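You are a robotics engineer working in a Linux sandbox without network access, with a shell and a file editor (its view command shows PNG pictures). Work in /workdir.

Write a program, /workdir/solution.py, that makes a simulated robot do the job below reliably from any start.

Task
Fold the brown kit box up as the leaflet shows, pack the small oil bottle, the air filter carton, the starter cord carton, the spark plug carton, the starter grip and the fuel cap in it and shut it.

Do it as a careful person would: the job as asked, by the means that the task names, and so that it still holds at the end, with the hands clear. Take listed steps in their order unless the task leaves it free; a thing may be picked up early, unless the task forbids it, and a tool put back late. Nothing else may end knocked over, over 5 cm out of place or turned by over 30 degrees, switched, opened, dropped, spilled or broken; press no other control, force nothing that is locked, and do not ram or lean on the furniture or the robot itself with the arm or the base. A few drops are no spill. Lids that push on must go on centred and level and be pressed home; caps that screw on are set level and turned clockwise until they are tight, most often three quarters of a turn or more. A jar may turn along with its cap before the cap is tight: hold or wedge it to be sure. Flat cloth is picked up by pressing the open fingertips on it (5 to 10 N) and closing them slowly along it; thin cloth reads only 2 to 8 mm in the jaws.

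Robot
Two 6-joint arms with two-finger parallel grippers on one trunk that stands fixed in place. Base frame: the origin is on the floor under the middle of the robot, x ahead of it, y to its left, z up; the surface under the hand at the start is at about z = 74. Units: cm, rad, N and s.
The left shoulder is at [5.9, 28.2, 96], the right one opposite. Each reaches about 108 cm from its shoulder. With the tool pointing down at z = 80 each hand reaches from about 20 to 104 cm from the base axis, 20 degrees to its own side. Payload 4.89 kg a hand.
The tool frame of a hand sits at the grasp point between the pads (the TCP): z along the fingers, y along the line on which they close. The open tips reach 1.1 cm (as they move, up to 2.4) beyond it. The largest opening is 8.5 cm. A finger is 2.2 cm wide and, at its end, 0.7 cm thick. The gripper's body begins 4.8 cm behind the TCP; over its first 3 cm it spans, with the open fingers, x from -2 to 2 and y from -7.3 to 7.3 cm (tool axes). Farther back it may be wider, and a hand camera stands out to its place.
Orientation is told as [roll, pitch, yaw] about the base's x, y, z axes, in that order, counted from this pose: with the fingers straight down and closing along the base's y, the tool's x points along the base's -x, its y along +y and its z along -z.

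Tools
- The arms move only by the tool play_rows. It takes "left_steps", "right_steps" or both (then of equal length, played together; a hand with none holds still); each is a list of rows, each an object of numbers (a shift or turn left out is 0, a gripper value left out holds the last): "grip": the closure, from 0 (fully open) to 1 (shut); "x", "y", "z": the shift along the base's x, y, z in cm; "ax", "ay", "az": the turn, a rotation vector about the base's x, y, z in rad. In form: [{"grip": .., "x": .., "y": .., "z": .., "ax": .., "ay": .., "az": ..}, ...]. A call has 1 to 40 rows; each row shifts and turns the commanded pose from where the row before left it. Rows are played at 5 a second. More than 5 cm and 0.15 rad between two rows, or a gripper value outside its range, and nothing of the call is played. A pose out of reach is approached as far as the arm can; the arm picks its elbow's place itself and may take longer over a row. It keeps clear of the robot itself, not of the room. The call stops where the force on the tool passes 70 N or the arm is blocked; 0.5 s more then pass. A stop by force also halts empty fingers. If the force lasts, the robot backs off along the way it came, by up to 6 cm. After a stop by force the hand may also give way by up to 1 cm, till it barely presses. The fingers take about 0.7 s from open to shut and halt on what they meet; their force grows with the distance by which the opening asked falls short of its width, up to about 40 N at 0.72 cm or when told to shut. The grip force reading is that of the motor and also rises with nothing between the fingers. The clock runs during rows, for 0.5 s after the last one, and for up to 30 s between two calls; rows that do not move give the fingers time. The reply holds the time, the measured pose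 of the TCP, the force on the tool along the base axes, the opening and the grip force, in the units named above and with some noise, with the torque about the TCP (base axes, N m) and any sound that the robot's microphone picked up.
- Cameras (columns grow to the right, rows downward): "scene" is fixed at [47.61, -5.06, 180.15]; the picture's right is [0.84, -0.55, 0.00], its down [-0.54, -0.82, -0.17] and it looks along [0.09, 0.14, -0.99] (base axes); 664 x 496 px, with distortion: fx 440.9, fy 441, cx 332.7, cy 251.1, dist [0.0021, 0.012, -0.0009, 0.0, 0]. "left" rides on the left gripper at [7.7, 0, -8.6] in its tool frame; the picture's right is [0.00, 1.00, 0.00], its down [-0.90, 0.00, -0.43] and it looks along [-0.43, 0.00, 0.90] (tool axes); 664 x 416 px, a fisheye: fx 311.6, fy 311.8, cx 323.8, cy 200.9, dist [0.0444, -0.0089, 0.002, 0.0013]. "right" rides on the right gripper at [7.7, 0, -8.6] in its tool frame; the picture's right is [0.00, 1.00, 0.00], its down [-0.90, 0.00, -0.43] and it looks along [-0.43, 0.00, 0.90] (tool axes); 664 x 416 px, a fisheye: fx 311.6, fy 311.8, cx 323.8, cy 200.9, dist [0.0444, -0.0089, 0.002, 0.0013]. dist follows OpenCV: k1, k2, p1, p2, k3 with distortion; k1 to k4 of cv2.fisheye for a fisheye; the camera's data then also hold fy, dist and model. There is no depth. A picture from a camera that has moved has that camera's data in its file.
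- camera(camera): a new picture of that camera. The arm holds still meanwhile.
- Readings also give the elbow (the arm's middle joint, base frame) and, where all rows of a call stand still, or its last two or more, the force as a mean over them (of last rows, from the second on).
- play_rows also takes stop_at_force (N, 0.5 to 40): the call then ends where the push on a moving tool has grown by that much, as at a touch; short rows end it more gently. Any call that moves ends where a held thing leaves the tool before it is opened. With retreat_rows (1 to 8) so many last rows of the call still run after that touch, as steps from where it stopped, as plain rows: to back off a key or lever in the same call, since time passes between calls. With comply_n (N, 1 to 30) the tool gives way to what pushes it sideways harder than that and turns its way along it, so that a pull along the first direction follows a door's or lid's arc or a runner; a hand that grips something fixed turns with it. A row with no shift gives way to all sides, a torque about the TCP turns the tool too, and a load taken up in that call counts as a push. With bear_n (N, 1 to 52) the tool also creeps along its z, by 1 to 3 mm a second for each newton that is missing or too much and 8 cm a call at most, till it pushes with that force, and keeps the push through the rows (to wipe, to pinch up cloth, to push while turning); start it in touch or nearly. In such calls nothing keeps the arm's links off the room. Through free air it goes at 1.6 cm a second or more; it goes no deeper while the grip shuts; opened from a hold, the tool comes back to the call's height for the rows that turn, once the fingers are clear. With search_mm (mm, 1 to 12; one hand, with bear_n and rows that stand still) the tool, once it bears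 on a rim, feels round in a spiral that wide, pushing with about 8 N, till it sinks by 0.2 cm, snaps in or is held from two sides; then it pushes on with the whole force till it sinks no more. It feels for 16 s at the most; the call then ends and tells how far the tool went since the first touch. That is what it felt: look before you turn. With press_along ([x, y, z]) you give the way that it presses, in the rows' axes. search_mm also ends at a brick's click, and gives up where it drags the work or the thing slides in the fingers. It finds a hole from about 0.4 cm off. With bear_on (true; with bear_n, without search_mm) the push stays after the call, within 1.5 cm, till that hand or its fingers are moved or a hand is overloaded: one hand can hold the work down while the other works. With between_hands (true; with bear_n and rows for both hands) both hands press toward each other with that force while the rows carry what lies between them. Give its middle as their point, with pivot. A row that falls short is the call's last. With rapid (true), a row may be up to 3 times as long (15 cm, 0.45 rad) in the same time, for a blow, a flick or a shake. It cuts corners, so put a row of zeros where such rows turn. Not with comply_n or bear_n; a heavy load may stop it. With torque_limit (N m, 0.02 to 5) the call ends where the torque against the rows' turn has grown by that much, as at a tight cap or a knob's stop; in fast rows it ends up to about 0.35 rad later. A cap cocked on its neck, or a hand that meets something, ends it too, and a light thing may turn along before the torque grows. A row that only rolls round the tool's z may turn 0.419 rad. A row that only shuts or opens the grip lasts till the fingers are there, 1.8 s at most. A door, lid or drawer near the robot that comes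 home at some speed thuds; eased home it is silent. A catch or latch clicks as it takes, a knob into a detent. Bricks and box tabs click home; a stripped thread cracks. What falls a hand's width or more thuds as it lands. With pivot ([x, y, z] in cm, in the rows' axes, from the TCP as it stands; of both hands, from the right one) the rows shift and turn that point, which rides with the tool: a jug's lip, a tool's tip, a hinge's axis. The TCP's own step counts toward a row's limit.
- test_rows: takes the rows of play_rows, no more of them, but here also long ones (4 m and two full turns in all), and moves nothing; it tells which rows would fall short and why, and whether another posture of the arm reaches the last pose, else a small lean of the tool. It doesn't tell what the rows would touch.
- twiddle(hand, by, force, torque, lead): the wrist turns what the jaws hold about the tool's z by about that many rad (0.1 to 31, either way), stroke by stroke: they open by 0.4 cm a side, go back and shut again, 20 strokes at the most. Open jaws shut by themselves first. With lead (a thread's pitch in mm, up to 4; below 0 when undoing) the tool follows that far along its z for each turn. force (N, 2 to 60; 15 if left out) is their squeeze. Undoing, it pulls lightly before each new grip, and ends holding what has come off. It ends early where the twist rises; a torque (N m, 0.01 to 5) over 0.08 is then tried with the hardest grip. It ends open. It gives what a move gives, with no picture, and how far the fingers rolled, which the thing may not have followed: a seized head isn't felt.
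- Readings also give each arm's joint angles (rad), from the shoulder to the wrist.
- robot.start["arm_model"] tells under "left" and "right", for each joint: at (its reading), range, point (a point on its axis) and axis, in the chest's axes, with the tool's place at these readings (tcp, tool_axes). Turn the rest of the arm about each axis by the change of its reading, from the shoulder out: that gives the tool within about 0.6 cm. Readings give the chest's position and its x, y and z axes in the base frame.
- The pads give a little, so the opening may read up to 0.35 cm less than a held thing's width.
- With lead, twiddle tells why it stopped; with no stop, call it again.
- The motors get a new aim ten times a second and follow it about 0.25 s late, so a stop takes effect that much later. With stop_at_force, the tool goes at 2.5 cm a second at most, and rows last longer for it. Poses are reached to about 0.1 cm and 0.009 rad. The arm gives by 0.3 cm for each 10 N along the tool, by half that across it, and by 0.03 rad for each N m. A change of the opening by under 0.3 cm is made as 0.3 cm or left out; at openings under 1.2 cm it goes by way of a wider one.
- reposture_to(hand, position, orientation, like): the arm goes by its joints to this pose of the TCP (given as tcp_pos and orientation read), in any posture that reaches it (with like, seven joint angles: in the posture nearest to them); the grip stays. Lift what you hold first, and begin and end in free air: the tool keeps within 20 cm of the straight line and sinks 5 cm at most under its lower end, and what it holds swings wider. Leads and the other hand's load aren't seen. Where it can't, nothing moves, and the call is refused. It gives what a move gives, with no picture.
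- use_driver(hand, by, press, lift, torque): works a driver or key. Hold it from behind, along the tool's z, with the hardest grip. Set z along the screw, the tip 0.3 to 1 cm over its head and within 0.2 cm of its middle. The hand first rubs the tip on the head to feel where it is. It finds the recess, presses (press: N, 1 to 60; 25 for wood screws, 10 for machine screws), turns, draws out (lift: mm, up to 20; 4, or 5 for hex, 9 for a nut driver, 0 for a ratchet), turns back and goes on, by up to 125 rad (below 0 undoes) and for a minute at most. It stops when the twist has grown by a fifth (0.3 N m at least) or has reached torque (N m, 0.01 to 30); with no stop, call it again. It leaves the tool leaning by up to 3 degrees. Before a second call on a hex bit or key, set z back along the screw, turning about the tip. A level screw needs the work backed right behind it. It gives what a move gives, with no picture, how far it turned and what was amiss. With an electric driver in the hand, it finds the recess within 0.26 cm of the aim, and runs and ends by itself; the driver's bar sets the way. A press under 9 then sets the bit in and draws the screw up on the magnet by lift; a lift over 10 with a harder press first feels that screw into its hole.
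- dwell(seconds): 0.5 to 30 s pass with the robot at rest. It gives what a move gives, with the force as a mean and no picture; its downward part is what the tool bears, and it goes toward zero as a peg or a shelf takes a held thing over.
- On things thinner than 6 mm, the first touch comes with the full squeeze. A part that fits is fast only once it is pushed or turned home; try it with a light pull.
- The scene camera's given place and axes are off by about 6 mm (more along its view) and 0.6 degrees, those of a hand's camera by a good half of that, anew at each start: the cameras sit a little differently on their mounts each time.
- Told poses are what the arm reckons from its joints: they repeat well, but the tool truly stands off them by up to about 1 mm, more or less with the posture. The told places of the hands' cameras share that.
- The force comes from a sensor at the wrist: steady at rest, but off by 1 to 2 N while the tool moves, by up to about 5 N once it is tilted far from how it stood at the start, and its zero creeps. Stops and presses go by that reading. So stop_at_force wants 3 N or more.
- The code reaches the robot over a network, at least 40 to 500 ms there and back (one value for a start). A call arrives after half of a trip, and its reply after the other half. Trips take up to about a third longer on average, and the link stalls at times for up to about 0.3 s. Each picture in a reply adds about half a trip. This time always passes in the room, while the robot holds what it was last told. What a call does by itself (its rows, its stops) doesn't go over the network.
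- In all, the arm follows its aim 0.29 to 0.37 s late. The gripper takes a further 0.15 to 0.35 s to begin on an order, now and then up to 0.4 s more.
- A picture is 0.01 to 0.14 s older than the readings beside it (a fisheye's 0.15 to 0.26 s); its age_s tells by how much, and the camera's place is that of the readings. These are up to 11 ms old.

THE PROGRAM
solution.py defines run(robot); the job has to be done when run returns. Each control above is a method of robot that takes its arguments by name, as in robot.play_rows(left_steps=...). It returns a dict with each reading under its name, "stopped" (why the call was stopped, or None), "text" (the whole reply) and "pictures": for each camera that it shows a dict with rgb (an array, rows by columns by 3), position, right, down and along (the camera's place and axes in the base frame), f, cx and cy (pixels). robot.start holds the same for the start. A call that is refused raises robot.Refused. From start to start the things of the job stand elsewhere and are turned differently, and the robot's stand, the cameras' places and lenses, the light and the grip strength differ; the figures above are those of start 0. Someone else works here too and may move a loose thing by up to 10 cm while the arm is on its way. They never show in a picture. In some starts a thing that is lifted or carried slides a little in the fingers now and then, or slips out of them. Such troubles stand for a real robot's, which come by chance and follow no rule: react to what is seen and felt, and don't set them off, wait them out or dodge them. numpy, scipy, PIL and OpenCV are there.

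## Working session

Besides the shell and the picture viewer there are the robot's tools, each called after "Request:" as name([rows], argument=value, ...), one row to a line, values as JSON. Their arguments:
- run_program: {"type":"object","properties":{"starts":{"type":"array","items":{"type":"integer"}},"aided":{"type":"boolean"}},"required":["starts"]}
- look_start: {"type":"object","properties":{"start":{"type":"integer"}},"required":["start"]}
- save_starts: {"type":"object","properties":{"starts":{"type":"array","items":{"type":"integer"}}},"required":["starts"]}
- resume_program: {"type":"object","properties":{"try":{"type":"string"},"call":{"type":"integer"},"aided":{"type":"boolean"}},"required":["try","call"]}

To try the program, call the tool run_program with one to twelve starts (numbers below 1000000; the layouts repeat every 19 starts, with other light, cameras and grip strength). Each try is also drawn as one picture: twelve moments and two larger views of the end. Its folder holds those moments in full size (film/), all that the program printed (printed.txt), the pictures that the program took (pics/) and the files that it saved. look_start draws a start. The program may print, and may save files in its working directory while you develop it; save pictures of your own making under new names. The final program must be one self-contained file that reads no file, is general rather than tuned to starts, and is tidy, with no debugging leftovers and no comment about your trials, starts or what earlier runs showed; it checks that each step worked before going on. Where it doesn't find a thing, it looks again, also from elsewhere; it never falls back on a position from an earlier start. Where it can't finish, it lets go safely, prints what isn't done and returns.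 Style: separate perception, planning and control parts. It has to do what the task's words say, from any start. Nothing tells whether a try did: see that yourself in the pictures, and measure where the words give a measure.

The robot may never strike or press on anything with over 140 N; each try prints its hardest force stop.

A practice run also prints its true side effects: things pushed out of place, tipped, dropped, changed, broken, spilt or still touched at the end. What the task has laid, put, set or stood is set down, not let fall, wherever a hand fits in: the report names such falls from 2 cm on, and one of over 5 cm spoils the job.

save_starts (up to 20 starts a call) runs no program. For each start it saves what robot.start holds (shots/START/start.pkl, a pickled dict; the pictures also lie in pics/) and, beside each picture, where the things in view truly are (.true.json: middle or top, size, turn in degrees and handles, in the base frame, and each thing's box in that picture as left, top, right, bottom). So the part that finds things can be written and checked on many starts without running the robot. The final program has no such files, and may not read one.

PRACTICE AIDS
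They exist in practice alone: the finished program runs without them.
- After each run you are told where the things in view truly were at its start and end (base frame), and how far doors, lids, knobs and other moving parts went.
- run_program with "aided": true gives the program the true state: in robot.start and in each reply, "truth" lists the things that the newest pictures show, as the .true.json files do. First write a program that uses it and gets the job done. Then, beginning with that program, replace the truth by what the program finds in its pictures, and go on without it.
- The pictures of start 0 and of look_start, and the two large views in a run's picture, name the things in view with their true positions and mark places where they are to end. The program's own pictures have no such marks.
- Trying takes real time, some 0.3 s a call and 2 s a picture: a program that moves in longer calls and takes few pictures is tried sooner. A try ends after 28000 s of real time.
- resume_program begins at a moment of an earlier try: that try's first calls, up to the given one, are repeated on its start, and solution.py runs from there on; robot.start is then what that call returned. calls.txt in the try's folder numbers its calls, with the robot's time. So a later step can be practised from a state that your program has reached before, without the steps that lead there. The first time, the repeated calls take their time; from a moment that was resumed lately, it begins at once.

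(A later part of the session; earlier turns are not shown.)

Request:
run_program(starts=[0,2,3,5,6,7,9,10,12,15,16,17], aided=true)

```text
start 0: the program ran to its end; ended at 54 s after 35 calls; force stops 0; side effects: none; picture: runs/039_start0/film.png
truly, at the start (base frame, cm): brown kit box middle [68.6, 5.3, 74.1], turned -144.0 degrees; small oil bottle middle [61.6, -22.2, 75.0], turned 160.0 degrees; brown kit box inside top [68.7, 5.2, 74.3], turned -144.0 degrees; air filter carton middle [68.3, 42.8, 75.0], turned -172.0 degrees; starter cord carton middle [58.7, 36.1, 75.0], turned 86.0 degrees; spark plug carton middle [75.8, 30.7, 75.1], turned 69.0 degrees; starter grip middle [61.5, -40.6, 74.9], turned 167.0 degrees; fuel cap middle [52.4, -13.2, 75.0], turned -36.0 degrees; brown kit box left front ear middle [72.8, 21.8, 74.1], turned to -0.0 degrees (shut 90.0, open 0.0); brown kit box right back ear middle [64.2, -11.1, 74.1], turned to 0.0 degrees (shut 90.0, open 0.0); brown kit box right lid wing middle [71.3, -19.0, 74.1], turned to 0.0 degrees (shut 90.0, open 0.0); brown kit box inner wall middle [58.8, 18.5, 74.1], turned to -0.0 degrees (shut 90.0, open 0.0); brown kit box wall top middle [60.5, 16.3, 74.1], turned to -0.0 degrees (shut 90.0, open 0.0); brown kit box right side middle [57.9, -2.5, 74.1], turned to 0.0 degrees (shut 90.0, open 0.0); brown kit box front wall middle [62.2, 13.9, 74.1], turned to -0.0 degrees (shut 90.0, open 0.0); brown kit box left side middle [79.2, 13.1, 74.1], turned to 0.0 degrees (shut 90.0, open 0.0)
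truly, at the end (base frame, cm): brown kit box middle [65.1, 4.3, 74.1], turned -155.0 degrees; small oil bottle middle [58.7, -22.9, 75.0], turned 134.0 degrees; brown kit box inside top [65.2, 4.1, 74.3], turned -155.0 degrees; air filter carton middle [68.3, 42.8, 75.0], turned -172.0 degrees; starter cord carton middle [58.7, 36.1, 75.0], turned 86.0 degrees; spark plug carton middle [75.8, 30.7, 75.1], turned 69.0 degrees; starter grip middle [61.5, -40.6, 74.9], turned 167.0 degrees; fuel cap middle [52.4, -13.2, 75.0], turned -36.0 degrees; brown kit box right back ear middle [57.8, -11.0, 74.2], turned to 0.1 degrees (shut 90.0, open 0.0); brown kit box left front ear middle [72.4, 19.6, 74.2], turned to 0.0 degrees (shut 90.0, open 0.0); brown kit box right side middle [53.2, -1.4, 74.2], turned to 0.1 degrees (shut 90.0, open 0.0); brown kit box right lid wing middle [63.3, -20.2, 74.2], turned to 0.0 degrees (shut 90.0, open 0.0); brown kit box back wall middle [69.7, -5.4, 74.1], turned to -0.0 degrees (shut 90.0, open 0.0); brown kit box left side middle [77.1, 9.9, 74.2], turned to 0.0 degrees (shut 90.0, open 0.0); brown kit box inner wall middle [58.1, 19.1, 74.2], turned to -0.0 degrees (shut 90.0, open 0.0); brown kit box lid middle [74.1, -14.6, 74.1], turned to 0.0 degrees (shut 90.0, open 0.0)
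truly, parts that move: brown kit box left front ear turns from 90 (shut) to 0 (open) degrees: -0 at the start, -0 to -0 on the way, 0 at the end; brown kit box right back ear turns from 90 (shut) to 0 (open) degrees: 0 at the start, 0 to 0.1 on the way, 0.1 at the end; brown kit box right lid wing turns from 90 (shut) to 0 (open) degrees: 0 at the start, 0 to 0 on the way, 0 at the end; brown kit box inner wall turns from 90 (shut) to 0 (open) degrees: -0 at the start, -0 to -0 on the way, -0 at the end; brown kit box wall top turns from 90 (shut) to 0 (open) degrees: -0 at the start, -0 to -0 on the way, -0 at the end; brown kit box right side turns from 90 (shut) to 0 (open) degrees: 0 at the start, 0 to 0.1 on the way, 0.1 at the end; brown kit box front wall turns from 90 (shut) to 0 (open) degrees: -0 at the start, -0 to -0 on the way, 0 at the end; brown kit box left side turns from 90 (shut) to 0 (open) degrees: 0 at the start, 0 to 0 on the way, 0 at the end

start 2: the program ran to its end; ended at 60 s after 35 calls; force stops 0; side effects: none; picture: runs/039_start2/film.png
truly, at the start (base frame, cm): brown kit box middle [66.2, 12.3, 74.1], turned 145.0 degrees; small oil bottle middle [70.7, -21.9, 75.0], turned 117.0 degrees; brown kit box inside top [66.1, 12.1, 74.3], turned 145.0 degrees; air filter carton middle [79.7, 44.1, 75.0], turned -143.0 degrees; starter cord carton middle [58.0, 36.5, 75.0], turned -25.0 degrees; spark plug carton middle [50.0, 48.6, 75.1], turned -77.0 degrees; starter grip middle [91.0, -29.2, 74.9], turned -140.0 degrees; fuel cap middle [76.5, -33.9, 75.0], turned 28.0 degrees; brown kit box right front ear middle [61.4, 28.6, 74.1], turned to -0.0 degrees (shut 90.0, open 0.0); brown kit box right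 side middle [55.3, 19.8, 74.1], turned to 0.0 degrees (shut 90.0, open 0.0); brown kit box right back ear middle [49.3, 11.0, 74.1], turned to 0.0 degrees (shut 90.0, open 0.0); brown kit box front wall middle [72.3, 21.1, 74.1], turned to -0.0 degrees (shut 90.0, open 0.0); brown kit box wall top middle [73.9, 23.5, 74.1], turned to -0.0 degrees (shut 90.0, open 0.0); brown kit box inner wall middle [75.5, 25.8, 74.1], turned to -0.0 degrees (shut 90.0, open 0.0); brown kit box left lid wing middle [64.1, -12.1, 74.1], turned to 0.0 degrees (shut 90.0, open 0.0); brown kit box back wall middle [60.1, 3.4, 74.1], turned to -0.0 degrees (shut 90.0, open 0.0)
truly, at the end (base frame, cm): brown kit box middle [63.5, 6.7, 74.1], turned 163.0 degrees; small oil bottle middle [72.5, -22.7, 75.0], turned 101.0 degrees; brown kit box inside top [63.5, 6.6, 74.3], turned 163.0 degrees; air filter carton middle [79.7, 44.1, 75.0], turned -143.0 degrees; starter cord carton middle [58.0, 36.5, 75.0], turned -25.0 degrees; spark plug carton middle [50.0, 48.6, 75.1], turned -77.0 degrees; starter grip middle [91.0, -29.2, 74.9], turned -140.0 degrees; fuel cap middle [76.5, -33.9, 75.0], turned 28.0 degrees; brown kit box left lid wing middle [69.0, -17.1, 74.2], turned to 0.4 degrees (shut 90.0, open 0.0); brown kit box lid flap middle [54.7, -22.6, 74.2], turned to 0.3 degrees (shut 90.0, open 0.0); brown kit box left back ear middle [73.1, -7.3, 74.2], turned to 0.2 degrees (shut 90.0, open 0.0); brown kit box lid middle [57.5, -13.3, 74.1], turned to -0.0 degrees (shut 90.0, open 0.0); brown kit box right front ear middle [54.0, 20.8, 74.2], turned to 0.0 degrees (shut 90.0, open 0.0); brown kit box inner wall middle [68.3, 22.5, 74.2], turned to -0.0 degrees (shut 90.0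, open 0.0); brown kit box wall top middle [67.5, 19.8, 74.2], turned to -0.0 degrees (shut 90.0, open 0.0); brown kit box back wall middle [60.4, -3.5, 74.1], turned to 0.0 degrees (shut 90.0, open 0.0)
truly, parts that move: brown kit box right front ear turns from 90 (shut) to 0 (open) degrees: -0 at the start, -0 to -0 on the way, 0 at the end; brown kit box right side turns from 90 (shut) to 0 (open) degrees: 0 at the start, 0 to 0.1 on the way, 0.1 at the end; brown kit box right back ear turns from 90 (shut) to 0 (open) degrees: 0 at the start, 0 to 0 on the way, 0 at the end; brown kit box front wall turns from 90 (shut) to 0 (open) degrees: -0 at the start, -0 to -0 on the way, 0 at the end; brown kit box wall top turns from 90 (shut) to 0 (open) degrees: -0 at the start, -0 to -0 on the way, -0 at the end; brown kit box inner wall turns from 90 (shut) to 0 (open) degrees: -0 at the start, -0 to -0 on the way, -0 at the end; brown kit box left lid wing turns from 90 (shut) to 0 (open) degrees: 0 at the start, 0 to 0.4 on the way, 0.4 at the end; brown kit box back wall turns from 90 (shut) to 0 (open) degrees: -0 at the start, -0 to -0 on the way, 0 at the end

start 3: the program ran to its end; ended at 55 s after 35 calls; force stops 0; side effects: none; picture: runs/039_start3/film.png
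truly, at the start (base frame, cm): brown kit box middle [63.8, 0.4, 74.1], turned 175.0 degrees; small oil bottle middle [67.3, -43.8, 75.0], turned -121.0 degrees; brown kit box inside top [63.8, 0.2, 74.3], turned 175.0 degrees; air filter carton middle [61.5, 29.9, 75.0], turned -140.0 degrees; starter cord carton middle [76.8, 22.8, 75.0], turned 122.0 degrees; spark plug carton middle [50.1, 30.6, 75.1], turned 68.0 degrees; starter grip middle [83.0, -34.8, 74.9], turned 67.0 degrees; fuel cap middle [51.3, -42.6, 75.0], turned -44.0 degrees; brown kit box inner wall middle [65.2, 16.8, 74.1], turned to -0.0 degrees (shut 90.0, open 0.0); brown kit box wall top middle [65.0, 14.0, 74.1], turned to -0.0 degrees (shut 90.0, open 0.0); brown kit box front wall middle [64.7, 11.1, 74.1], turned to -0.0 degrees (shut 90.0, open 0.0); brown kit box right lid wing middle [49.8, -19.7, 74.1], turned to 0.0 degrees (shut 90.0, open 0.0); brown kit box left front ear middle [77.9, 9.9, 74.1], turned to -0.0 degrees (shut 90.0, open 0.0); brown kit box right front ear middle [51.6, 12.3, 74.1], turned to -0.0 degrees (shut 90.0, open 0.0); brown kit box lid middle [61.9, -20.4, 74.1], turned to 0.0 degrees (shut 90.0, open 0.0); brown kit box right back ear middle [49.7, -9.1, 74.1], turned to 0.0 degrees (shut 90.0, open 0.0)
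truly, at the end (base frame, cm): brown kit box middle [59.9, 3.0, 74.2], turned 178.0 degrees; small oil bottle middle [67.3, -43.8, 75.0], turned -121.0 degrees; brown kit box inside top [59.9, 2.8, 74.3], turned 178.0 degrees; air filter carton middle [61.5, 29.9, 75.0], turned -140.0 degrees; starter cord carton middle [76.8, 22.8, 75.0], turned 122.0 degrees; spark plug carton middle [50.1, 30.6, 75.1], turned 68.0 degrees; starter grip middle [83.0, -34.8, 74.9], turned 67.0 degrees; fuel cap middle [51.3, -42.6, 75.0], turned -44.0 degrees; brown kit box inner wall middle [60.5, 19.4, 74.2], turned to -0.0 degrees (shut 90.0, open 0.0); brown kit box right front ear middle [47.1, 14.3, 74.2], turned to 0.1 degrees (shut 90.0, open 0.0); brown kit box lid flap middle [58.8, -27.6, 74.2], turned to 0.1 degrees (shut 90.0, open 0.0); brown kit box wall top middle [60.4, 16.6, 74.2], turned to 0.0 degrees (shut 90.0, open 0.0); brown kit box front wall middle [60.3, 13.7, 74.2], turned to 0.0 degrees (shut 90.0, open 0.0); brown kit box right lid wing middle [47.0, -17.8, 74.2], turned to 0.3 degrees (shut 90.0, open 0.0); brown kit box lid middle [59.1, -17.9, 74.1], turned to 0.0 degrees (shut 90.0, open 0.0); brown kit box right side middle [46.7, 3.5, 74.2], turned to 0.2 degrees (shut 90.0, open 0.0)
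truly, parts that move: brown kit box inner wall turns from 90 (shut) to 0 (open) degrees: -0 at the start, -0 to -0 on the way, -0 at the end; brown kit box wall top turns from 90 (shut) to 0 (open) degrees: -0 at the start, -0 to -0 on the way, 0 at the end; brown kit box front wall turns from 90 (shut) to 0 (open) degrees: -0 at the start, -0 to -0 on the way, 0 at the end; brown kit box right lid wing turns from 90 (shut) to 0 (open) degrees: 0 at the start, 0 to 0.3 on the way, 0.3 at the end; brown kit box left front ear turns from 90 (shut) to 0 (open) degrees: -0 at the start, -0 to 0.1 on the way, 0.1 at the end; brown kit box right front ear turns from 90 (shut) to 0 (open) degrees: -0 at the start, -0 to 0.1 on the way, 0.1 at the end; brown kit box lid turns from 90 (shut) to 0 (open) degrees: 0 at the start, 0 to 0 on the way, 0 at the end; brown kit box right back ear turns from 90 (shut) to 0 (open) degrees: 0 at the start, 0 to 0 on the way, 0 at the end

start 5: the program ran to its end; ended at 57 s after 35 calls; force stops 0; side effects: none; picture: runs/039_start5/film.png
truly, at the start (base frame, cm): brown kit box middle [54.6, 2.2, 74.1], turned 167.0 degrees; small oil bottle middle [42.4, -40.8, 75.0], turned -146.0 degrees; brown kit box inside top [54.6, 2.0, 74.3], turned 167.0 degrees; air filter carton middle [58.6, 30.6, 75.0], turned -59.0 degrees; starter cord carton middle [73.0, 26.2, 75.0], turned 52.0 degrees; spark plug carton middle [39.4, 35.7, 75.1], turned 80.0 degrees; starter grip middle [62.6, -35.5, 74.9], turned 147.0 degrees; fuel cap middle [71.4, -33.5, 75.0], turned 179.0 degrees; brown kit box wall top middle [57.8, 15.4, 74.1], turned to -0.0 degrees (shut 90.0, open 0.0); brown kit box front wall middle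 [57.1, 12.6, 74.1], turned to -0.0 degrees (shut 90.0, open 0.0); brown kit box inner wall middle [58.4, 18.2, 74.1], turned to -0.0 degrees (shut 90.0, open 0.0); brown kit box right front ear middle [44.3, 15.7, 74.1], turned to -0.0 degrees (shut 90.0, open 0.0); brown kit box right side middle [41.8, 5.2, 74.1], turned to 0.0 degrees (shut 90.0, open 0.0); brown kit box left front ear middle [70.0, 9.6, 74.1], turned to -0.0 degrees (shut 90.0, open 0.0); brown kit box left lid wing middle [61.6, -21.3, 74.1], turned to 0.0 degrees (shut 90.0, open 0.0); brown kit box left side middle [67.5, -0.8, 74.1], turned to 0.0 degrees (shut 90.0, open 0.0)
truly, at the end (base frame, cm): brown kit box middle [51.9, 3.5, 74.1], turned 171.0 degrees; small oil bottle middle [42.4, -40.8, 75.0], turned -146.0 degrees; brown kit box inside top [51.9, 3.3, 74.3], turned 171.0 degrees; air filter carton middle [58.6, 30.6, 75.0], turned -59.0 degrees; starter cord carton middle [73.0, 26.2, 75.0], turned 52.0 degrees; spark plug carton middle [39.4, 35.7, 75.1], turned 80.0 degrees; starter grip middle [62.6, -35.5, 74.9], turned 147.0 degrees; fuel cap middle [71.4, -33.5, 75.0], turned 179.0 degrees; brown kit box left lid wing middle [60.7, -19.4, 74.2], turned to 0.2 degrees (shut 90.0, open 0.0); brown kit box right front ear middle [40.5, 16.1, 74.2], turned to 0.0 degrees (shut 90.0, open 0.0); brown kit box inner wall middle [54.4, 19.7, 74.2], turned to 0.0 degrees (shut 90.0, open 0.0); brown kit box wall top middle [54.0, 16.9, 74.2], turned to 0.0 degrees (shut 90.0, open 0.0); brown kit box lid flap middle [47.2, -26.9, 74.2], turned to 0.1 degrees (shut 90.0, open 0.0); brown kit box left back ear middle [63.3, -9.1, 74.2], turned to 0.1 degrees (shut 90.0, open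 0.0); brown kit box front wall middle [53.6, 14.1, 74.2], turned to 0.0 degrees (shut 90.0, open 0.0); box leaflet middle [85.3, -2.9, 87.3], turned -90.0 degrees
truly, parts that move: brown kit box wall top turns from 90 (shut) to 0 (open) degrees: -0 at the start, -0 to -0 on the way, 0 at the end; brown kit box front wall turns from 90 (shut) to 0 (open) degrees: -0 at the start, -0 to -0 on the way, 0 at the end; brown kit box inner wall turns from 90 (shut) to 0 (open) degrees: -0 at the start, -0 to -0 on the way, 0 at the end; brown kit box right front ear turns from 90 (shut) to 0 (open) degrees: -0 at the start, -0 to -0 on the way, 0 at the end; brown kit box right side turns from 90 (shut) to 0 (open) degrees: 0 at the start, 0 to 0 on the way, 0 at the end; brown kit box left front ear turns from 90 (shut) to 0 (open) degrees: -0 at the start, -0 to -0 on the way, 0 at the end; brown kit box left lid wing turns from 90 (shut) to 0 (open) degrees: 0 at the start, 0 to 0.2 on the way, 0.2 at the end; brown kit box left side turns from 90 (shut) to 0 (open) degrees: 0 at the start, 0 to 0 on the way, 0 at the end

start 6: the program ran to its end; ended at 66 s after 35 calls; force stops 0; side effects: none; picture: runs/039_start6/film.png
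truly, at the start (base frame, cm): brown kit box middle [59.8, -9.1, 74.1], turned -8.0 degrees; small oil bottle middle [52.9, -35.0, 75.0], turned -68.0 degrees; brown kit box inside top [59.9, -9.0, 74.3], turned -8.0 degrees; air filter carton middle [45.6, 30.6, 75.0], turned -67.0 degrees; starter cord carton middle [54.8, 41.4, 75.0], turned -17.0 degrees; spark plug carton middle [62.0, 31.6, 75.1], turned 65.0 degrees; starter grip middle [62.6, -43.1, 74.9], turned 172.0 degrees; fuel cap middle [77.9, -29.3, 75.0], turned -168.0 degrees; brown kit box wall top middle [58.0, -22.6, 74.1], turned to -0.0 degrees (shut 90.0, open 0.0); brown kit box front wall middle [58.4, -19.8, 74.1], turned to -0.0 degrees (shut 90.0, open 0.0); brown kit box inner wall middle [57.6, -25.4, 74.1], turned to -0.0 degrees (shut 90.0, open 0.0); brown kit box right front ear middle [71.5, -21.6, 74.1], turned to -0.0 degrees (shut 90.0, open 0.0); brown kit box lid flap middle [64.0, 21.3, 74.1], turned to 0.0 degrees (shut 90.0, open 0.0); brown kit box left front ear middle [45.3, -18.0, 74.1], turned to -0.0 degrees (shut 90.0, open 0.0); brown kit box left lid wing middle [50.6, 13.6, 74.1], turned to 0.0 degrees (shut 90.0, open 0.0); brown kit box lid middle [62.6, 11.6, 74.1], turned to 0.0 degrees (shut 90.0, open 0.0)
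truly, at the end (base frame, cm): brown kit box middle [55.9, -5.3, 74.2], turned -4.0 degrees; small oil bottle middle [52.9, -35.0, 75.0], turned -68.0 degrees; brown kit box inside top [55.9, -5.1, 74.3], turned -4.0 degrees; air filter carton middle [45.6, 30.6, 75.0], turned -67.0 degrees; starter cord carton middle [54.8, 41.4, 75.0], turned -17.0 degrees; spark plug carton middle [62.0, 31.6, 75.1], turned 65.0 degrees; starter grip middle [62.6, -43.1, 74.9], turned 172.0 degrees; fuel cap middle [77.9, -29.3, 75.0], turned -168.0 degrees; brown kit box lid flap middle [57.8, 25.3, 74.2], turned to 0.1 degrees (shut 90.0, open 0.0); box leaflet middle [94.6, -11.0, 87.3], turned -97.0 degrees; brown kit box right front ear middle [68.4, -16.9, 74.2], turned to 0.0 degrees (shut 90.0, open 0.0); brown kit box lid middle [57.2, 15.6, 74.1], turned to 0.0 degrees (shut 90.0, open 0.0); brown kit box right lid wing middle [69.3, 15.1, 74.2], turned to 0.2 degrees (shut 90.0, open 0.0); brown kit box left lid wing middle [45.1, 16.7, 74.2], turned to 0.2 degrees (shut 90.0, open 0.0); brown kit box inner wall middle [54.8, -21.7, 74.2], turned to -0.0 degrees (shut 90.0, open 0.0); brown kit box right side middle [69.1, -6.1, 74.2], turned to 0.2 degrees (shut 90.0, open 0.0)
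truly, parts that move: brown kit box wall top turns from 90 (shut) to 0 (open) degrees: -0 at the start, -0 to -0 on the way, -0 at the end; brown kit box front wall turns from 90 (shut) to 0 (open) degrees: -0 at the start, -0 to -0 on the way, 0 at the end; brown kit box inner wall turns from 90 (shut) to 0 (open) degrees: -0 at the start, -0 to -0 on the way, -0 at the end; brown kit box right front ear turns from 90 (shut) to 0 (open) degrees: -0 at the start, -0 to -0 on the way, 0 at the end; brown kit box lid flap turns from 90 (shut) to 0 (open) degrees: 0 at the start, 0 to 0.1 on the way, 0.1 at the end; brown kit box left front ear turns from 90 (shut) to 0 (open) degrees: -0 at the start, -0 to -0 on the way, 0 at the end; brown kit box left lid wing turns from 90 (shut) to 0 (open) degrees: 0 at the start, 0 to 0.2 on the way, 0.2 at the end; brown kit box lid turns from 90 (shut) to 0 (open) degrees: 0 at the start, 0 to 0 on the way, 0 at the end

start 7: the program ran to its end; ended at 64 s after 35 calls; force stops 0; side effects: none; picture: runs/039_start7/film.png
truly, at the start (base frame, cm): brown kit box middle [59.9, 16.8, 74.1], turned 160.0 degrees; small oil bottle middle [47.8, -20.8, 75.0], turned 26.0 degrees; brown kit box inside top [59.8, 16.7, 74.3], turned 160.0 degrees; air filter carton middle [45.1, 41.6, 75.0], turned 171.0 degrees; starter cord carton middle [64.2, 43.1, 75.0], turned 100.0 degrees; spark plug carton middle [63.1, 56.3, 75.1], turned 55.0 degrees; starter grip middle [50.8, -29.6, 74.9], turned 27.0 degrees; fuel cap middle [64.1, -21.2, 75.0], turned 122.0 degrees; brown kit box left lid wing middle [64.1, -7.3, 74.1], turned to 0.0 degrees (shut 90.0, open 0.0); brown kit box lid flap middle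 [49.5, -12.0, 74.1], turned to 0.0 degrees (shut 90.0, open 0.0); brown kit box lid middle [52.8, -2.9, 74.1], turned to 0.0 degrees (shut 90.0, open 0.0); brown kit box left back ear middle [68.7, 2.3, 74.1], turned to 0.0 degrees (shut 90.0, open 0.0); brown kit box inner wall middle [65.4, 32.3, 74.1], turned to -0.0 degrees (shut 90.0, open 0.0); brown kit box wall top middle [64.4, 29.7, 74.1], turned to -0.0 degrees (shut 90.0, open 0.0); brown kit box front wall middle [63.5, 26.9, 74.1], turned to -0.0 degrees (shut 90.0, open 0.0); brown kit box right front ear middle [51.0, 31.4, 74.1], turned to -0.0 degrees (shut 90.0, open 0.0)
truly, at the end (base frame, cm): brown kit box middle [56.8, 7.8, 74.1], turned 170.0 degrees; small oil bottle middle [47.4, -25.7, 75.0], turned -10.0 degrees; brown kit box inside top [56.8, 7.6, 74.3], turned 170.0 degrees; air filter carton middle [45.1, 41.6, 75.0], turned 171.0 degrees; starter cord carton middle [64.2, 43.1, 75.0], turned 100.0 degrees; spark plug carton middle [63.1, 56.3, 75.1], turned 55.0 degrees; starter grip middle [50.8, -29.6, 74.9], turned 27.0 degrees; fuel cap middle [64.5, -23.0, 75.0], turned 128.0 degrees; brown kit box left lid wing middle [65.3, -15.2, 74.2], turned to 0.6 degrees (shut 90.0, open 0.0); brown kit box lid flap middle [51.8, -22.4, 74.2], turned to 0.3 degrees (shut 90.0, open 0.0); brown kit box lid middle [53.4, -12.8, 74.1], turned to -0.0 degrees (shut 90.0, open 0.0); brown kit box left back ear middle [68.1, -4.9, 74.2], turned to 0.1 degrees (shut 90.0, open 0.0); brown kit box back wall middle [55.1, -2.8, 74.1], turned to 0.0 degrees (shut 90.0, open 0.0); brown kit box right lid wing middle [41.3, -11.1, 74.2], turned to 0.4 degrees (shut 90.0, open 0.0); brown kit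 box left side middle [69.9, 5.6, 74.2], turned to 0.3 degrees (shut 90.0, open 0.0); brown kit box right back ear middle [42.1, -0.5, 74.2], turned to 0.2 degrees (shut 90.0, open 0.0)
truly, parts that move: brown kit box left lid wing turns from 90 (shut) to 0 (open) degrees: 0 at the start, 0 to 0.6 on the way, 0.6 at the end; brown kit box lid flap turns from 90 (shut) to 0 (open) degrees: 0 at the start, 0 to 0.3 on the way, 0.3 at the end; brown kit box lid turns from 90 (shut) to 0 (open) degrees: 0 at the start, 0 to 0 on the way, -0 at the end; brown kit box left back ear turns from 90 (shut) to 0 (open) degrees: 0 at the start, 0 to 0.1 on the way, 0.1 at the end; brown kit box inner wall turns from 90 (shut) to 0 (open) degrees: -0 at the start, -0 to -0 on the way, -0 at the end; brown kit box wall top turns from 90 (shut) to 0 (open) degrees: -0 at the start, -0 to -0 on the way, 0 at the end; brown kit box front wall turns from 90 (shut) to 0 (open) degrees: -0 at the start, -0 to -0 on the way, 0 at the end; brown kit box right front ear turns from 90 (shut) to 0 (open) degrees: -0 at the start, -0 to -0 on the way, 0 at the end

start 9: the program ran to its end; ended at 68 s after 35 calls; force stops 0; side effects: none; picture: runs/039_start9/film.png
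truly, at the start (base frame, cm): brown kit box middle [75.9, 3.4, 74.1], turned -169.0 degrees; small oil bottle middle [102.8, -32.1, 75.0], turned -74.0 degrees; brown kit box inside top [75.9, 3.2, 74.3], turned -169.0 degrees; air filter carton middle [67.9, 34.6, 75.0], turned -171.0 degrees; starter cord carton middle [94.5, 47.8, 75.0], turned 85.0 degrees; spark plug carton middle [79.7, 36.7, 75.1], turned 48.0 degrees; starter grip middle [63.6, -37.9, 74.9], turned 40.0 degrees; fuel cap middle [60.2, -19.4, 75.0], turned 80.0 degrees; brown kit box right lid wing middle [67.8, -19.7, 74.1], turned to 0.0 degrees (shut 90.0, open 0.0); brown kit box lid flap middle [81.5, -26.8, 74.1], turned to 0.0 degrees (shut 90.0, open 0.0); brown kit box right back ear middle [64.9, -9.5, 74.1], turned to 0.0 degrees (shut 90.0, open 0.0); brown kit box lid middle [79.7, -17.2, 74.1], turned to 0.0 degrees (shut 90.0, open 0.0); brown kit box back wall middle [77.9, -7.2, 74.1], turned to -0.0 degrees (shut 90.0, open 0.0); brown kit box inner wall middle [72.9, 19.5, 74.1], turned to -0.0 degrees (shut 90.0, open 0.0); brown kit box right side middle [62.9, 1.0, 74.1], turned to 0.0 degrees (shut 90.0, open 0.0); brown kit box wall top middle [73.4, 16.8, 74.1], turned to -0.0 degrees (shut 90.0, open 0.0)
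truly, at the end (base frame, cm): brown kit box middle [71.7, 3.7, 74.1], turned -174.0 degrees; small oil bottle middle [102.8, -32.1, 75.0], turned -74.0 degrees; brown kit box inside top [71.7, 3.5, 74.3], turned -174.0 degrees; air filter carton middle [67.9, 34.6, 75.0], turned -171.0 degrees; starter cord carton middle [94.5, 47.8, 75.0], turned 85.0 degrees; spark plug carton middle [79.7, 36.7, 75.1], turned 48.0 degrees; starter grip middle [63.6, -37.9, 74.9], turned 40.0 degrees; fuel cap middle [57.6, -19.5, 75.0], turned 88.0 degrees; brown kit box right lid wing middle [61.9, -18.7, 74.2], turned to 0.3 degrees (shut 90.0, open 0.0); brown kit box right back ear middle [59.7, -8.3, 74.2], turned to 0.0 degrees (shut 90.0, open 0.0); brown kit box lid middle [74.0, -17.1, 74.1], turned to 0.0 degrees (shut 90.0, open 0.0); brown kit box lid flap middle [75.1, -26.8, 74.2], turned to 0.3 degrees (shut 90.0, open 0.0); brown kit box inner wall middle [69.9, 20.1, 74.2], turned to -0.0 degrees (shut 90.0, open 0.0); brown kit box back wall middle [72.9, -6.9, 74.1], turned to -0.0 degrees (shut 90.0, open 0.0); brown kit box left front ear middle [83.6, 15.8, 74.2], turned to 0.0 degrees (shut 90.0, open 0.0); brown kit box wall top middle [70.2, 17.2, 74.2], turned to -0.0 degrees (shut 90.0, open 0.0)
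truly, parts that move: brown kit box right lid wing turns from 90 (shut) to 0 (open) degrees: 0 at the start, 0 to 0.3 on the way, 0.3 at the end; brown kit box lid flap turns from 90 (shut) to 0 (open) degrees: 0 at the start, 0 to 0.3 on the way, 0.3 at the end; brown kit box right back ear turns from 90 (shut) to 0 (open) degrees: 0 at the start, 0 to 0 on the way, 0 at the end; brown kit box lid turns from 90 (shut) to 0 (open) degrees: 0 at the start, 0 to 0 on the way, 0 at the end; brown kit box back wall turns from 90 (shut) to 0 (open) degrees: -0 at the start, -0 to -0 on the way, -0 at the end; brown kit box inner wall turns from 90 (shut) to 0 (open) degrees: -0 at the start, -0 to -0 on the way, -0 at the end; brown kit box right side turns from 90 (shut) to 0 (open) degrees: 0 at the start, 0 to 0 on the way, 0 at the end; brown kit box wall top turns from 90 (shut) to 0 (open) degrees: -0 at the start, -0 to -0 on the way, -0 at the end

start 10: the program ran to its end; ended at 52 s after 35 calls; force stops 0; side effects: none; picture: runs/039_start10/film.png
truly, at the start (base frame, cm): brown kit box middle [62.2, 14.7, 74.1], turned 153.0 degrees; small oil bottle middle [58.9, -26.6, 75.0], turned -137.0 degrees; brown kit box inside top [62.2, 14.6, 74.3], turned 153.0 degrees; air filter carton middle [57.0, 41.1, 75.0], turned -179.0 degrees; starter cord carton middle [60.6, 48.9, 75.0], turned 172.0 degrees; spark plug carton middle [78.2, 40.0, 75.1], turned 133.0 degrees; starter grip middle [74.5, -9.3, 74.9], turned 175.0 degrees; fuel cap middle [70.9, -41.7, 75.0], turned -156.0 degrees; brown kit box lid flap middle [48.5, -12.7, 74.1], turned to 0.0 degrees (shut 90.0, open 0.0); brown kit box left lid wing middle [63.6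, -9.7, 74.1], turned to 0.0 degrees (shut 90.0, open 0.0); brown kit box lid middle [52.9, -4.0, 74.1], turned to -0.0 degrees (shut 90.0, open 0.0); brown kit box right front ear middle [55.3, 30.3, 74.1], turned to -0.0 degrees (shut 90.0, open 0.0); brown kit box right lid wing middle [41.8, 1.2, 74.1], turned to 0.0 degrees (shut 90.0, open 0.0); brown kit box back wall middle [57.4, 5.2, 74.1], turned to -0.0 degrees (shut 90.0, open 0.0); brown kit box left back ear middle [69.3, -0.7, 74.1], turned to 0.0 degrees (shut 90.0, open 0.0); brown kit box inner wall middle [69.6, 29.5, 74.1], turned to -0.0 degrees (shut 90.0, open 0.0)
truly, at the end (base frame, cm): brown kit box middle [58.6, 6.9, 74.2], turned 169.0 degrees; small oil bottle middle [60.5, -29.1, 75.0], turned -150.0 degrees; brown kit box inside top [58.6, 6.7, 74.3], turned 169.0 degrees; air filter carton middle [57.0, 41.1, 75.0], turned -179.0 degrees; starter cord carton middle [60.6, 48.9, 75.0], turned 172.0 degrees; spark plug carton middle [78.2, 40.0, 75.1], turned 133.0 degrees; starter grip middle [74.5, -9.3, 74.9], turned 175.0 degrees; fuel cap middle [70.9, -41.7, 75.0], turned -156.0 degrees; brown kit box inner wall middle [61.9, 23.0, 74.2], turned to -0.0 degrees (shut 90.0, open 0.0); brown kit box left front ear middle [73.7, 14.8, 74.2], turned to 0.0 degrees (shut 90.0, open 0.0); brown kit box wall top middle [61.3, 20.3, 74.2], turned to -0.0 degrees (shut 90.0, open 0.0); brown kit box left lid wing middle [66.4, -16.3, 74.2], turned to 0.7 degrees (shut 90.0, open 0.0); brown kit box lid flap middle [52.6, -23.2, 74.2], turned to 0.2 degrees (shut 90.0, open 0.0); brown kit box front wall middle [60.8, 17.4, 74.2], turned to 0.0 degrees (shut 90.0, open 0.0); short shank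 middle [58.8, -74.5, 82.7], turned -90.0 degrees; brown kit box lid middle [54.5, -13.6, 74.1], turned to -0.0 degrees (shut 90.0, open 0.0)
truly, parts that move: brown kit box lid flap turns from 90 (shut) to 0 (open) degrees: 0 at the start, 0 to 0.2 on the way, 0.2 at the end; brown kit box left lid wing turns from 90 (shut) to 0 (open) degrees: 0 at the start, 0 to 0.7 on the way, 0.7 at the end; brown kit box lid turns from 90 (shut) to 0 (open) degrees: -0 at the start, -0 to -0 on the way, -0 at the end; brown kit box right front ear turns from 90 (shut) to 0 (open) degrees: -0 at the start, -0 to -0 on the way, 0 at the end; brown kit box right lid wing turns from 90 (shut) to 0 (open) degrees: 0 at the start, 0 to 0.3 on the way, 0.3 at the end; brown kit box back wall turns from 90 (shut) to 0 (open) degrees: -0 at the start, -0 to -0 on the way, -0 at the end; brown kit box left back ear turns from 90 (shut) to 0 (open) degrees: 0 at the start, 0 to 0.2 on the way, 0.2 at the end; brown kit box inner wall turns from 90 (shut) to 0 (open) degrees: -0 at the start, -0 to -0 on the way, -0 at the end

start 12: the program ran to its end; ended at 64 s after 35 calls; force stops 0; side effects: none; picture: runs/039_start12/film.png
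truly, at the start (base frame, cm): brown kit box middle [55.9, 17.7, 74.1], turned -165.0 degrees; small oil bottle middle [58.7, -26.5, 75.0], turned 90.0 degrees; brown kit box inside top [56.0, 17.5, 74.3], turned -165.0 degrees; air filter carton middle [77.1, 50.1, 75.0], turned 8.0 degrees; starter cord carton middle [74.3, 40.7, 75.0], turned 178.0 degrees; spark plug carton middle [46.7, 41.9, 75.1], turned -114.0 degrees; starter grip middle [44.7, -20.3, 74.9], turned -130.0 degrees; fuel cap middle [72.1, -25.6, 75.0], turned 19.0 degrees; brown kit box lid flap middle [63.8, -11.9, 74.1], turned to 0.0 degrees (shut 90.0, open 0.0); brown kit box lid middle [61.3, -2.5, 74.1], turned to 0.0 degrees (shut 90.0, open 0.0); brown kit box left lid wing middle [73.1, 0.3, 74.1], turned to 0.0 degrees (shut 90.0, open 0.0); brown kit box right lid wing middle [49.6, -6.0, 74.1], turned to 0.0 degrees (shut 90.0, open 0.0); brown kit box inner wall middle [51.7, 33.6, 74.1], turned to -0.0 degrees (shut 90.0, open 0.0); brown kit box wall top middle [52.4, 30.9, 74.1], turned to -0.0 degrees (shut 90.0, open 0.0); brown kit box front wall middle [53.2, 28.1, 74.1], turned to -0.0 degrees (shut 90.0, open 0.0); brown kit box left front ear middle [65.9, 31.5, 74.1], turned to -0.0 degrees (shut 90.0, open 0.0)
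truly, at the end (base frame, cm): brown kit box middle [52.4, 7.0, 74.2], turned -175.0 degrees; small oil bottle middle [58.5, -29.5, 75.0], turned 99.0 degrees; brown kit box inside top [52.4, 6.8, 74.3], turned -175.0 degrees; air filter carton middle [77.1, 50.1, 75.0], turned 8.0 degrees; starter cord carton middle [74.3, 40.7, 75.0], turned 178.0 degrees; spark plug carton middle [46.7, 41.9, 75.1], turned -114.0 degrees; starter grip middle [41.5, -22.8, 74.9], turned -153.0 degrees; fuel cap middle [72.1, -25.6, 75.0], turned 19.0 degrees; brown kit box left lid wing middle [66.3, -13.1, 74.2], turned to 0.4 degrees (shut 90.0, open 0.0); brown kit box lid flap middle [55.0, -23.6, 74.2], turned to 0.2 degrees (shut 90.0, open 0.0); brown kit box inner wall middle [51.0, 23.4, 74.2], turned to 0.0 degrees (shut 90.0, open 0.0); brown kit box lid middle [54.2, -13.8, 74.1], turned to 0.0 degrees (shut 90.0, open 0.0); brown kit box wall top middle [51.2, 20.6, 74.2], turned to 0.0 degrees (shut 90.0, open 0.0); brown kit box left back ear middle [66.5, -2.5, 74.2], turned to 0.3 degrees (shut 90.0, open 0.0); brown kit box front wall middle [51.5, 17.7, 74.2], turned to 0.0 degrees (shut 90.0, open 0.0); brown kit box right front ear middle [38.3, 16.6, 74.2], turned to 0.0 degrees (shut 90.0, open 0.0)
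truly, parts that move: brown kit box lid flap turns from 90 (shut) to 0 (open) degrees: 0 at the start, 0 to 0.2 on the way, 0.2 at the end; brown kit box lid turns from 90 (shut) to 0 (open) degrees: 0 at the start, 0 to 0 on the way, 0 at the end; brown kit box left lid wing turns from 90 (shut) to 0 (open) degrees: 0 at the start, 0 to 0.4 on the way, 0.4 at the end; brown kit box right lid wing turns from 90 (shut) to 0 (open) degrees: 0 at the start, 0 to 0.5 on the way, 0.5 at the end; brown kit box inner wall turns from 90 (shut) to 0 (open) degrees: -0 at the start, -0 to -0 on the way, 0 at the end; brown kit box wall top turns from 90 (shut) to 0 (open) degrees: -0 at the start, -0 to -0 on the way, 0 at the end; brown kit box front wall turns from 90 (shut) to 0 (open) degrees: -0 at the start, -0 to -0 on the way, 0 at the end; brown kit box left front ear turns from 90 (shut) to 0 (open) degrees: -0 at the start, -0 to -0 on the way, 0 at the end

start 15: the program ran to its end; ended at 54 s after 35 calls; force stops 0; side effects: none; picture: runs/039_start15/film.png
truly, at the start (base frame, cm): brown kit box middle [55.2, -2.7, 74.1], turned -168.0 degrees; small oil bottle middle [41.1, -27.2, 75.0], turned 154.0 degrees; brown kit box inside top [55.2, -2.8, 74.3], turned -168.0 degrees; air filter carton middle [42.8, 35.9, 75.0], turned 148.0 degrees; starter cord carton middle [64.4, 40.8, 75.0], turned 111.0 degrees; spark plug carton middle [53.7, 35.1, 75.1], turned 10.0 degrees; starter grip middle [48.6, -43.2, 74.9], turned 166.0 degrees; fuel cap middle [40.9, -38.2, 75.0], turned -31.0 degrees; brown kit box lid middle [59.6, -23.1, 74.1], turned to 0.0 degrees (shut 90.0, open 0.0); brown kit box back wall middle [57.5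, -13.1, 74.1], turned to -0.0 degrees (shut 90.0, open 0.0); brown kit box left lid wing middle [71.6, -20.8, 74.1], turned to 0.0 degrees (shut 90.0, open 0.0); brown kit box lid flap middle [61.7, -32.6, 74.1], turned to 0.0 degrees (shut 90.0, open 0.0); brown kit box right lid wing middle [47.8, -26.0, 74.1], turned to 0.0 degrees (shut 90.0, open 0.0); brown kit box left back ear middle [70.4, -10.3, 74.1], turned to 0.0 degrees (shut 90.0, open 0.0); brown kit box right back ear middle [44.6, -15.9, 74.1], turned to 0.0 degrees (shut 90.0, open 0.0); brown kit box left side middle [68.1, 0.2, 74.1], turned to 0.0 degrees (shut 90.0, open 0.0)
truly, at the end (base frame, cm): brown kit box middle [51.0, 2.0, 74.2], turned -172.0 degrees; small oil bottle middle [36.4, -27.3, 75.0], turned 170.0 degrees; brown kit box inside top [51.0, 1.9, 74.3], turned -172.0 degrees; air filter carton middle [42.8, 35.9, 75.0], turned 148.0 degrees; starter cord carton middle [64.4, 40.8, 75.0], turned 111.0 degrees; spark plug carton middle [53.7, 35.1, 75.1], turned 10.0 degrees; starter grip middle [48.6, -43.2, 74.9], turned 166.0 degrees; fuel cap middle [40.9, -38.2, 75.0], turned -31.0 degrees; brown kit box lid flap middle [55.2, -28.3, 74.2], turned to 0.3 degrees (shut 90.0, open 0.0); brown kit box right lid wing middle [41.8, -20.7, 74.2], turned to 0.4 degrees (shut 90.0, open 0.0); brown kit box inner wall middle [48.7, 18.3, 74.2], turned to -0.0 degrees (shut 90.0, open 0.0); brown kit box wall top middle [49.1, 15.5, 74.2], turned to -0.0 degrees (shut 90.0, open 0.0); brown kit box left front ear middle [62.5, 14.5, 74.2], turned to 0.0 degrees (shut 90.0, open 0.0); brown kit box front wall middle [49.5, 12.7, 74.2], turned to 0.0 degrees (shut 90.0, open 0.0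); brown kit box lid middle [53.8, -18.7, 74.1], turned to 0.0 degrees (shut 90.0, open 0.0); brown kit box right back ear middle [39.4, -10.4, 74.2], turned to 0.0 degrees (shut 90.0, open 0.0)
truly, parts that move: brown kit box lid turns from 90 (shut) to 0 (open) degrees: 0 at the start, 0 to 0 on the way, 0 at the end; brown kit box back wall turns from 90 (shut) to 0 (open) degrees: -0 at the start, -0 to -0 on the way, -0 at the end; brown kit box left lid wing turns from 90 (shut) to 0 (open) degrees: 0 at the start, 0 to 0.5 on the way, 0.5 at the end; brown kit box lid flap turns from 90 (shut) to 0 (open) degrees: 0 at the start, 0 to 0.3 on the way, 0.3 at the end; brown kit box right lid wing turns from 90 (shut) to 0 (open) degrees: 0 at the start, 0 to 0.5 on the way, 0.4 at the end; brown kit box left back ear turns from 90 (shut) to 0 (open) degrees: 0 at the start, 0 to 0 on the way, 0 at the end; brown kit box right back ear turns from 90 (shut) to 0 (open) degrees: 0 at the start, 0 to 0 on the way, 0 at the end; brown kit box left side turns from 90 (shut) to 0 (open) degrees: 0 at the start, 0 to 0 on the way, 0 at the end

start 16: the program ran to its end; ended at 72 s after 35 calls; force stops 0; side effects: none; picture: runs/039_start16/film.png
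truly, at the start (base frame, cm): brown kit box middle [74.1, -6.5, 74.1], turned 22.0 degrees; small oil bottle middle [67.9, -31.9, 75.0], turned -151.0 degrees; brown kit box inside top [74.0, -6.3, 74.3], turned 22.0 degrees; air filter carton middle [72.5, 53.1, 75.0], turned 77.0 degrees; starter cord carton middle [80.3, 41.0, 75.0], turned 154.0 degrees; spark plug carton middle [60.0, 43.5, 75.1], turned -44.0 degrees; starter grip middle [57.3, -27.4, 74.9], turned -34.0 degrees; fuel cap middle [93.4, -27.9, 75.0], turned 100.0 degrees; brown kit box left side middle [61.8, -11.5, 74.1], turned to 0.0 degrees (shut 90.0, open 0.0); brown kit box left front ear middle [65.9, -21.4, 74.1], turned to -0.0 degrees (shut 90.0, open 0.0); brown kit box left back ear middle [57.8, -1.6, 74.1], turned to 0.0 degrees (shut 90.0, open 0.0); brown kit box lid flap middle [62.4, 21.9, 74.1], turned to 0.0 degrees (shut 90.0, open 0.0); brown kit box right lid wing middle [77.2, 17.8, 74.1], turned to 0.0 degrees (shut 90.0, open 0.0); brown kit box left lid wing middle [54.7, 8.6, 74.1], turned to 0.0 degrees (shut 90.0, open 0.0); brown kit box front wall middle [78.1, -16.4, 74.1], turned to -0.0 degrees (shut 90.0, open 0.0); brown kit box back wall middle [70.0, 3.4, 74.1], turned to -0.0 degrees (shut 90.0, open 0.0)
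truly, at the end (base frame, cm): brown kit box middle [71.4, -4.8, 74.2], turned 13.0 degrees; small oil bottle middle [67.9, -31.9, 75.0], turned -151.0 degrees; brown kit box inside top [71.4, -4.6, 74.3], turned 13.0 degrees; air filter carton middle [72.5, 53.1, 75.0], turned 77.0 degrees; starter cord carton middle [80.3, 41.0, 75.0], turned 154.0 degrees; spark plug carton middle [60.0, 43.5, 75.1], turned -44.0 degrees; starter grip middle [57.3, -27.4, 74.9], turned -34.0 degrees; fuel cap middle [93.4, -27.9, 75.0], turned 100.0 degrees; brown kit box right front ear middle [86.7, -12.4, 74.2], turned to 0.0 degrees (shut 90.0, open 0.0); brown kit box inner wall middle [75.0, -20.8, 74.2], turned to -0.0 degrees (shut 90.0, open 0.0); brown kit box lid flap middle [64.7, 25.1, 74.2], turned to 0.2 degrees (shut 90.0, open 0.0); brown kit box wall top middle [74.4, -18.1, 74.2], turned to 0.0 degrees (shut 90.0, open 0.0); brown kit box front wall middle [73.8, -15.3, 74.2], turned to 0.0 degrees (shut 90.0, open 0.0); brown kit box right side middle [84.3, -1.9, 74.2], turned to 0.1 degrees (shut 90.0, open 0.0); brown kit box lid middle [66.8, 15.6, 74.1], turned to 0.0 degrees (shut 90.0, open 0.0); brown kit box left lid wing middle [54.9, 13.3, 74.2], turned to 0.4 degrees (shut 90.0, open 0.0)
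truly, parts that move: brown kit box left side turns from 90 (shut) to 0 (open) degrees: 0 at the start, 0 to 0.1 on the way, 0.1 at the end; brown kit box left front ear turns from 90 (shut) to 0 (open) degrees: -0 at the start, -0 to -0 on the way, 0 at the end; brown kit box left back ear turns from 90 (shut) to 0 (open) degrees: 0 at the start, 0 to 0 on the way, 0 at the end; brown kit box lid flap turns from 90 (shut) to 0 (open) degrees: 0 at the start, 0 to 0.2 on the way, 0.2 at the end; brown kit box right lid wing turns from 90 (shut) to 0 (open) degrees: 0 at the start, 0 to 0.2 on the way, 0.2 at the end; brown kit box left lid wing turns from 90 (shut) to 0 (open) degrees: 0 at the start, 0 to 0.4 on the way, 0.4 at the end; brown kit box front wall turns from 90 (shut) to 0 (open) degrees: -0 at the start, -0 to -0 on the way, 0 at the end; brown kit box back wall turns from 90 (shut) to 0 (open) degrees: -0 at the start, -0 to -0 on the way, -0 at the end

start 17: the program ran to its end; ended at 58 s after 35 calls; force stops 0; side effects: none; picture: runs/039_start17/film.png
truly, at the start (base frame, cm): brown kit box middle [74.3, -5.8, 74.1], turned -164.0 degrees; small oil bottle middle [75.1, -48.9, 75.0], turned -97.0 degrees; brown kit box inside top [74.3, -6.0, 74.3], turned -164.0 degrees; air filter carton middle [87.3, 24.4, 75.0], turned 102.0 degrees; starter cord carton middle [55.8, 32.2, 75.0], turned -1.0 degrees; spark plug carton middle [96.6, 30.0, 75.1], turned 126.0 degrees; starter grip middle [54.5, -26.7, 74.9], turned 87.0 degrees; fuel cap middle [82.2, -42.7, 75.0], turned 102.0 degrees; brown kit box right lid wing middle [68.5, -29.6, 74.1], turned to 0.0 degrees (shut 90.0, open 0.0); brown kit box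 lid middle [80.1, -25.9, 74.1], turned to 0.0 degrees (shut 90.0, open 0.0); brown kit box lid flap middle [82.8, -35.3, 74.1], turned to 0.0 degrees (shut 90.0, open 0.0); brown kit box right back ear middle [64.6, -19.8, 74.1], turned to 0.0 degrees (shut 90.0, open 0.0); brown kit box back wall middle [77.3, -16.1, 74.1], turned to -0.0 degrees (shut 90.0, open 0.0); brown kit box left lid wing middle [91.9, -22.9, 74.1], turned to 0.0 degrees (shut 90.0, open 0.0); brown kit box right side middle [61.6, -9.5, 74.1], turned to 0.0 degrees (shut 90.0, open 0.0); brown kit box left back ear middle [89.9, -12.4, 74.1], turned to 0.0 degrees (shut 90.0, open 0.0)
truly, at the end (base frame, cm): brown kit box middle [69.7, 1.3, 74.2], turned -173.0 degrees; small oil bottle middle [75.1, -48.9, 75.0], turned -97.0 degrees; brown kit box inside top [69.7, 1.1, 74.3], turned -173.0 degrees; air filter carton middle [87.3, 24.4, 75.0], turned 102.0 degrees; starter cord carton middle [55.8, 32.2, 75.0], turned -1.0 degrees; spark plug carton middle [96.6, 30.0, 75.1], turned 126.0 degrees; starter grip middle [54.5, -26.7, 74.9], turned 87.0 degrees; fuel cap middle [82.2, -42.7, 75.0], turned 102.0 degrees; brown kit box lid flap middle [73.5, -29.2, 74.2], turned to 0.3 degrees (shut 90.0, open 0.0); brown kit box left front ear middle [81.4, 13.6, 74.2], turned to 0.0 degrees (shut 90.0, open 0.0); brown kit box left lid wing middle [84.4, -18.3, 74.2], turned to 0.6 degrees (shut 90.0, open 0.0); brown kit box lid middle [72.2, -19.5, 74.1], turned to 0.0 degrees (shut 90.0, open 0.0); brown kit box inner wall middle [67.6, 17.6, 74.2], turned to 0.0 degrees (shut 90.0, open 0.0); box leaflet middle [107.3, -1.3, 87.3], turned -87.0 degrees; brown kit box left side middle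 [82.8, 2.9, 74.2], turned to 0.0 degrees (shut 90.0, open 0.0); brown kit box wall top middle [68.0, 14.8, 74.2], turned to 0.0 degrees (shut 90.0, open 0.0)
truly, parts that move: brown kit box right lid wing turns from 90 (shut) to 0 (open) degrees: 0 at the start, 0 to 0.4 on the way, 0.4 at the end; brown kit box lid turns from 90 (shut) to 0 (open) degrees: 0 at the start, 0 to 0 on the way, 0 at the end; brown kit box lid flap turns from 90 (shut) to 0 (open) degrees: 0 at the start, 0 to 0.3 on the way, 0.3 at the end; brown kit box right back ear turns from 90 (shut) to 0 (open) degrees: 0 at the start, 0 to 0 on the way, 0 at the end; brown kit box back wall turns from 90 (shut) to 0 (open) degrees: -0 at the start, -0 to -0 on the way, -0 at the end; brown kit box left lid wing turns from 90 (shut) to 0 (open) degrees: 0 at the start, 0 to 0.6 on the way, 0.6 at the end; brown kit box right side turns from 90 (shut) to 0 (open) degrees: 0 at the start, 0 to 0 on the way, 0 at the end; brown kit box left back ear turns from 90 (shut) to 0 (open) degrees: 0 at the start, 0 to 0 on the way, 0 at the end
```

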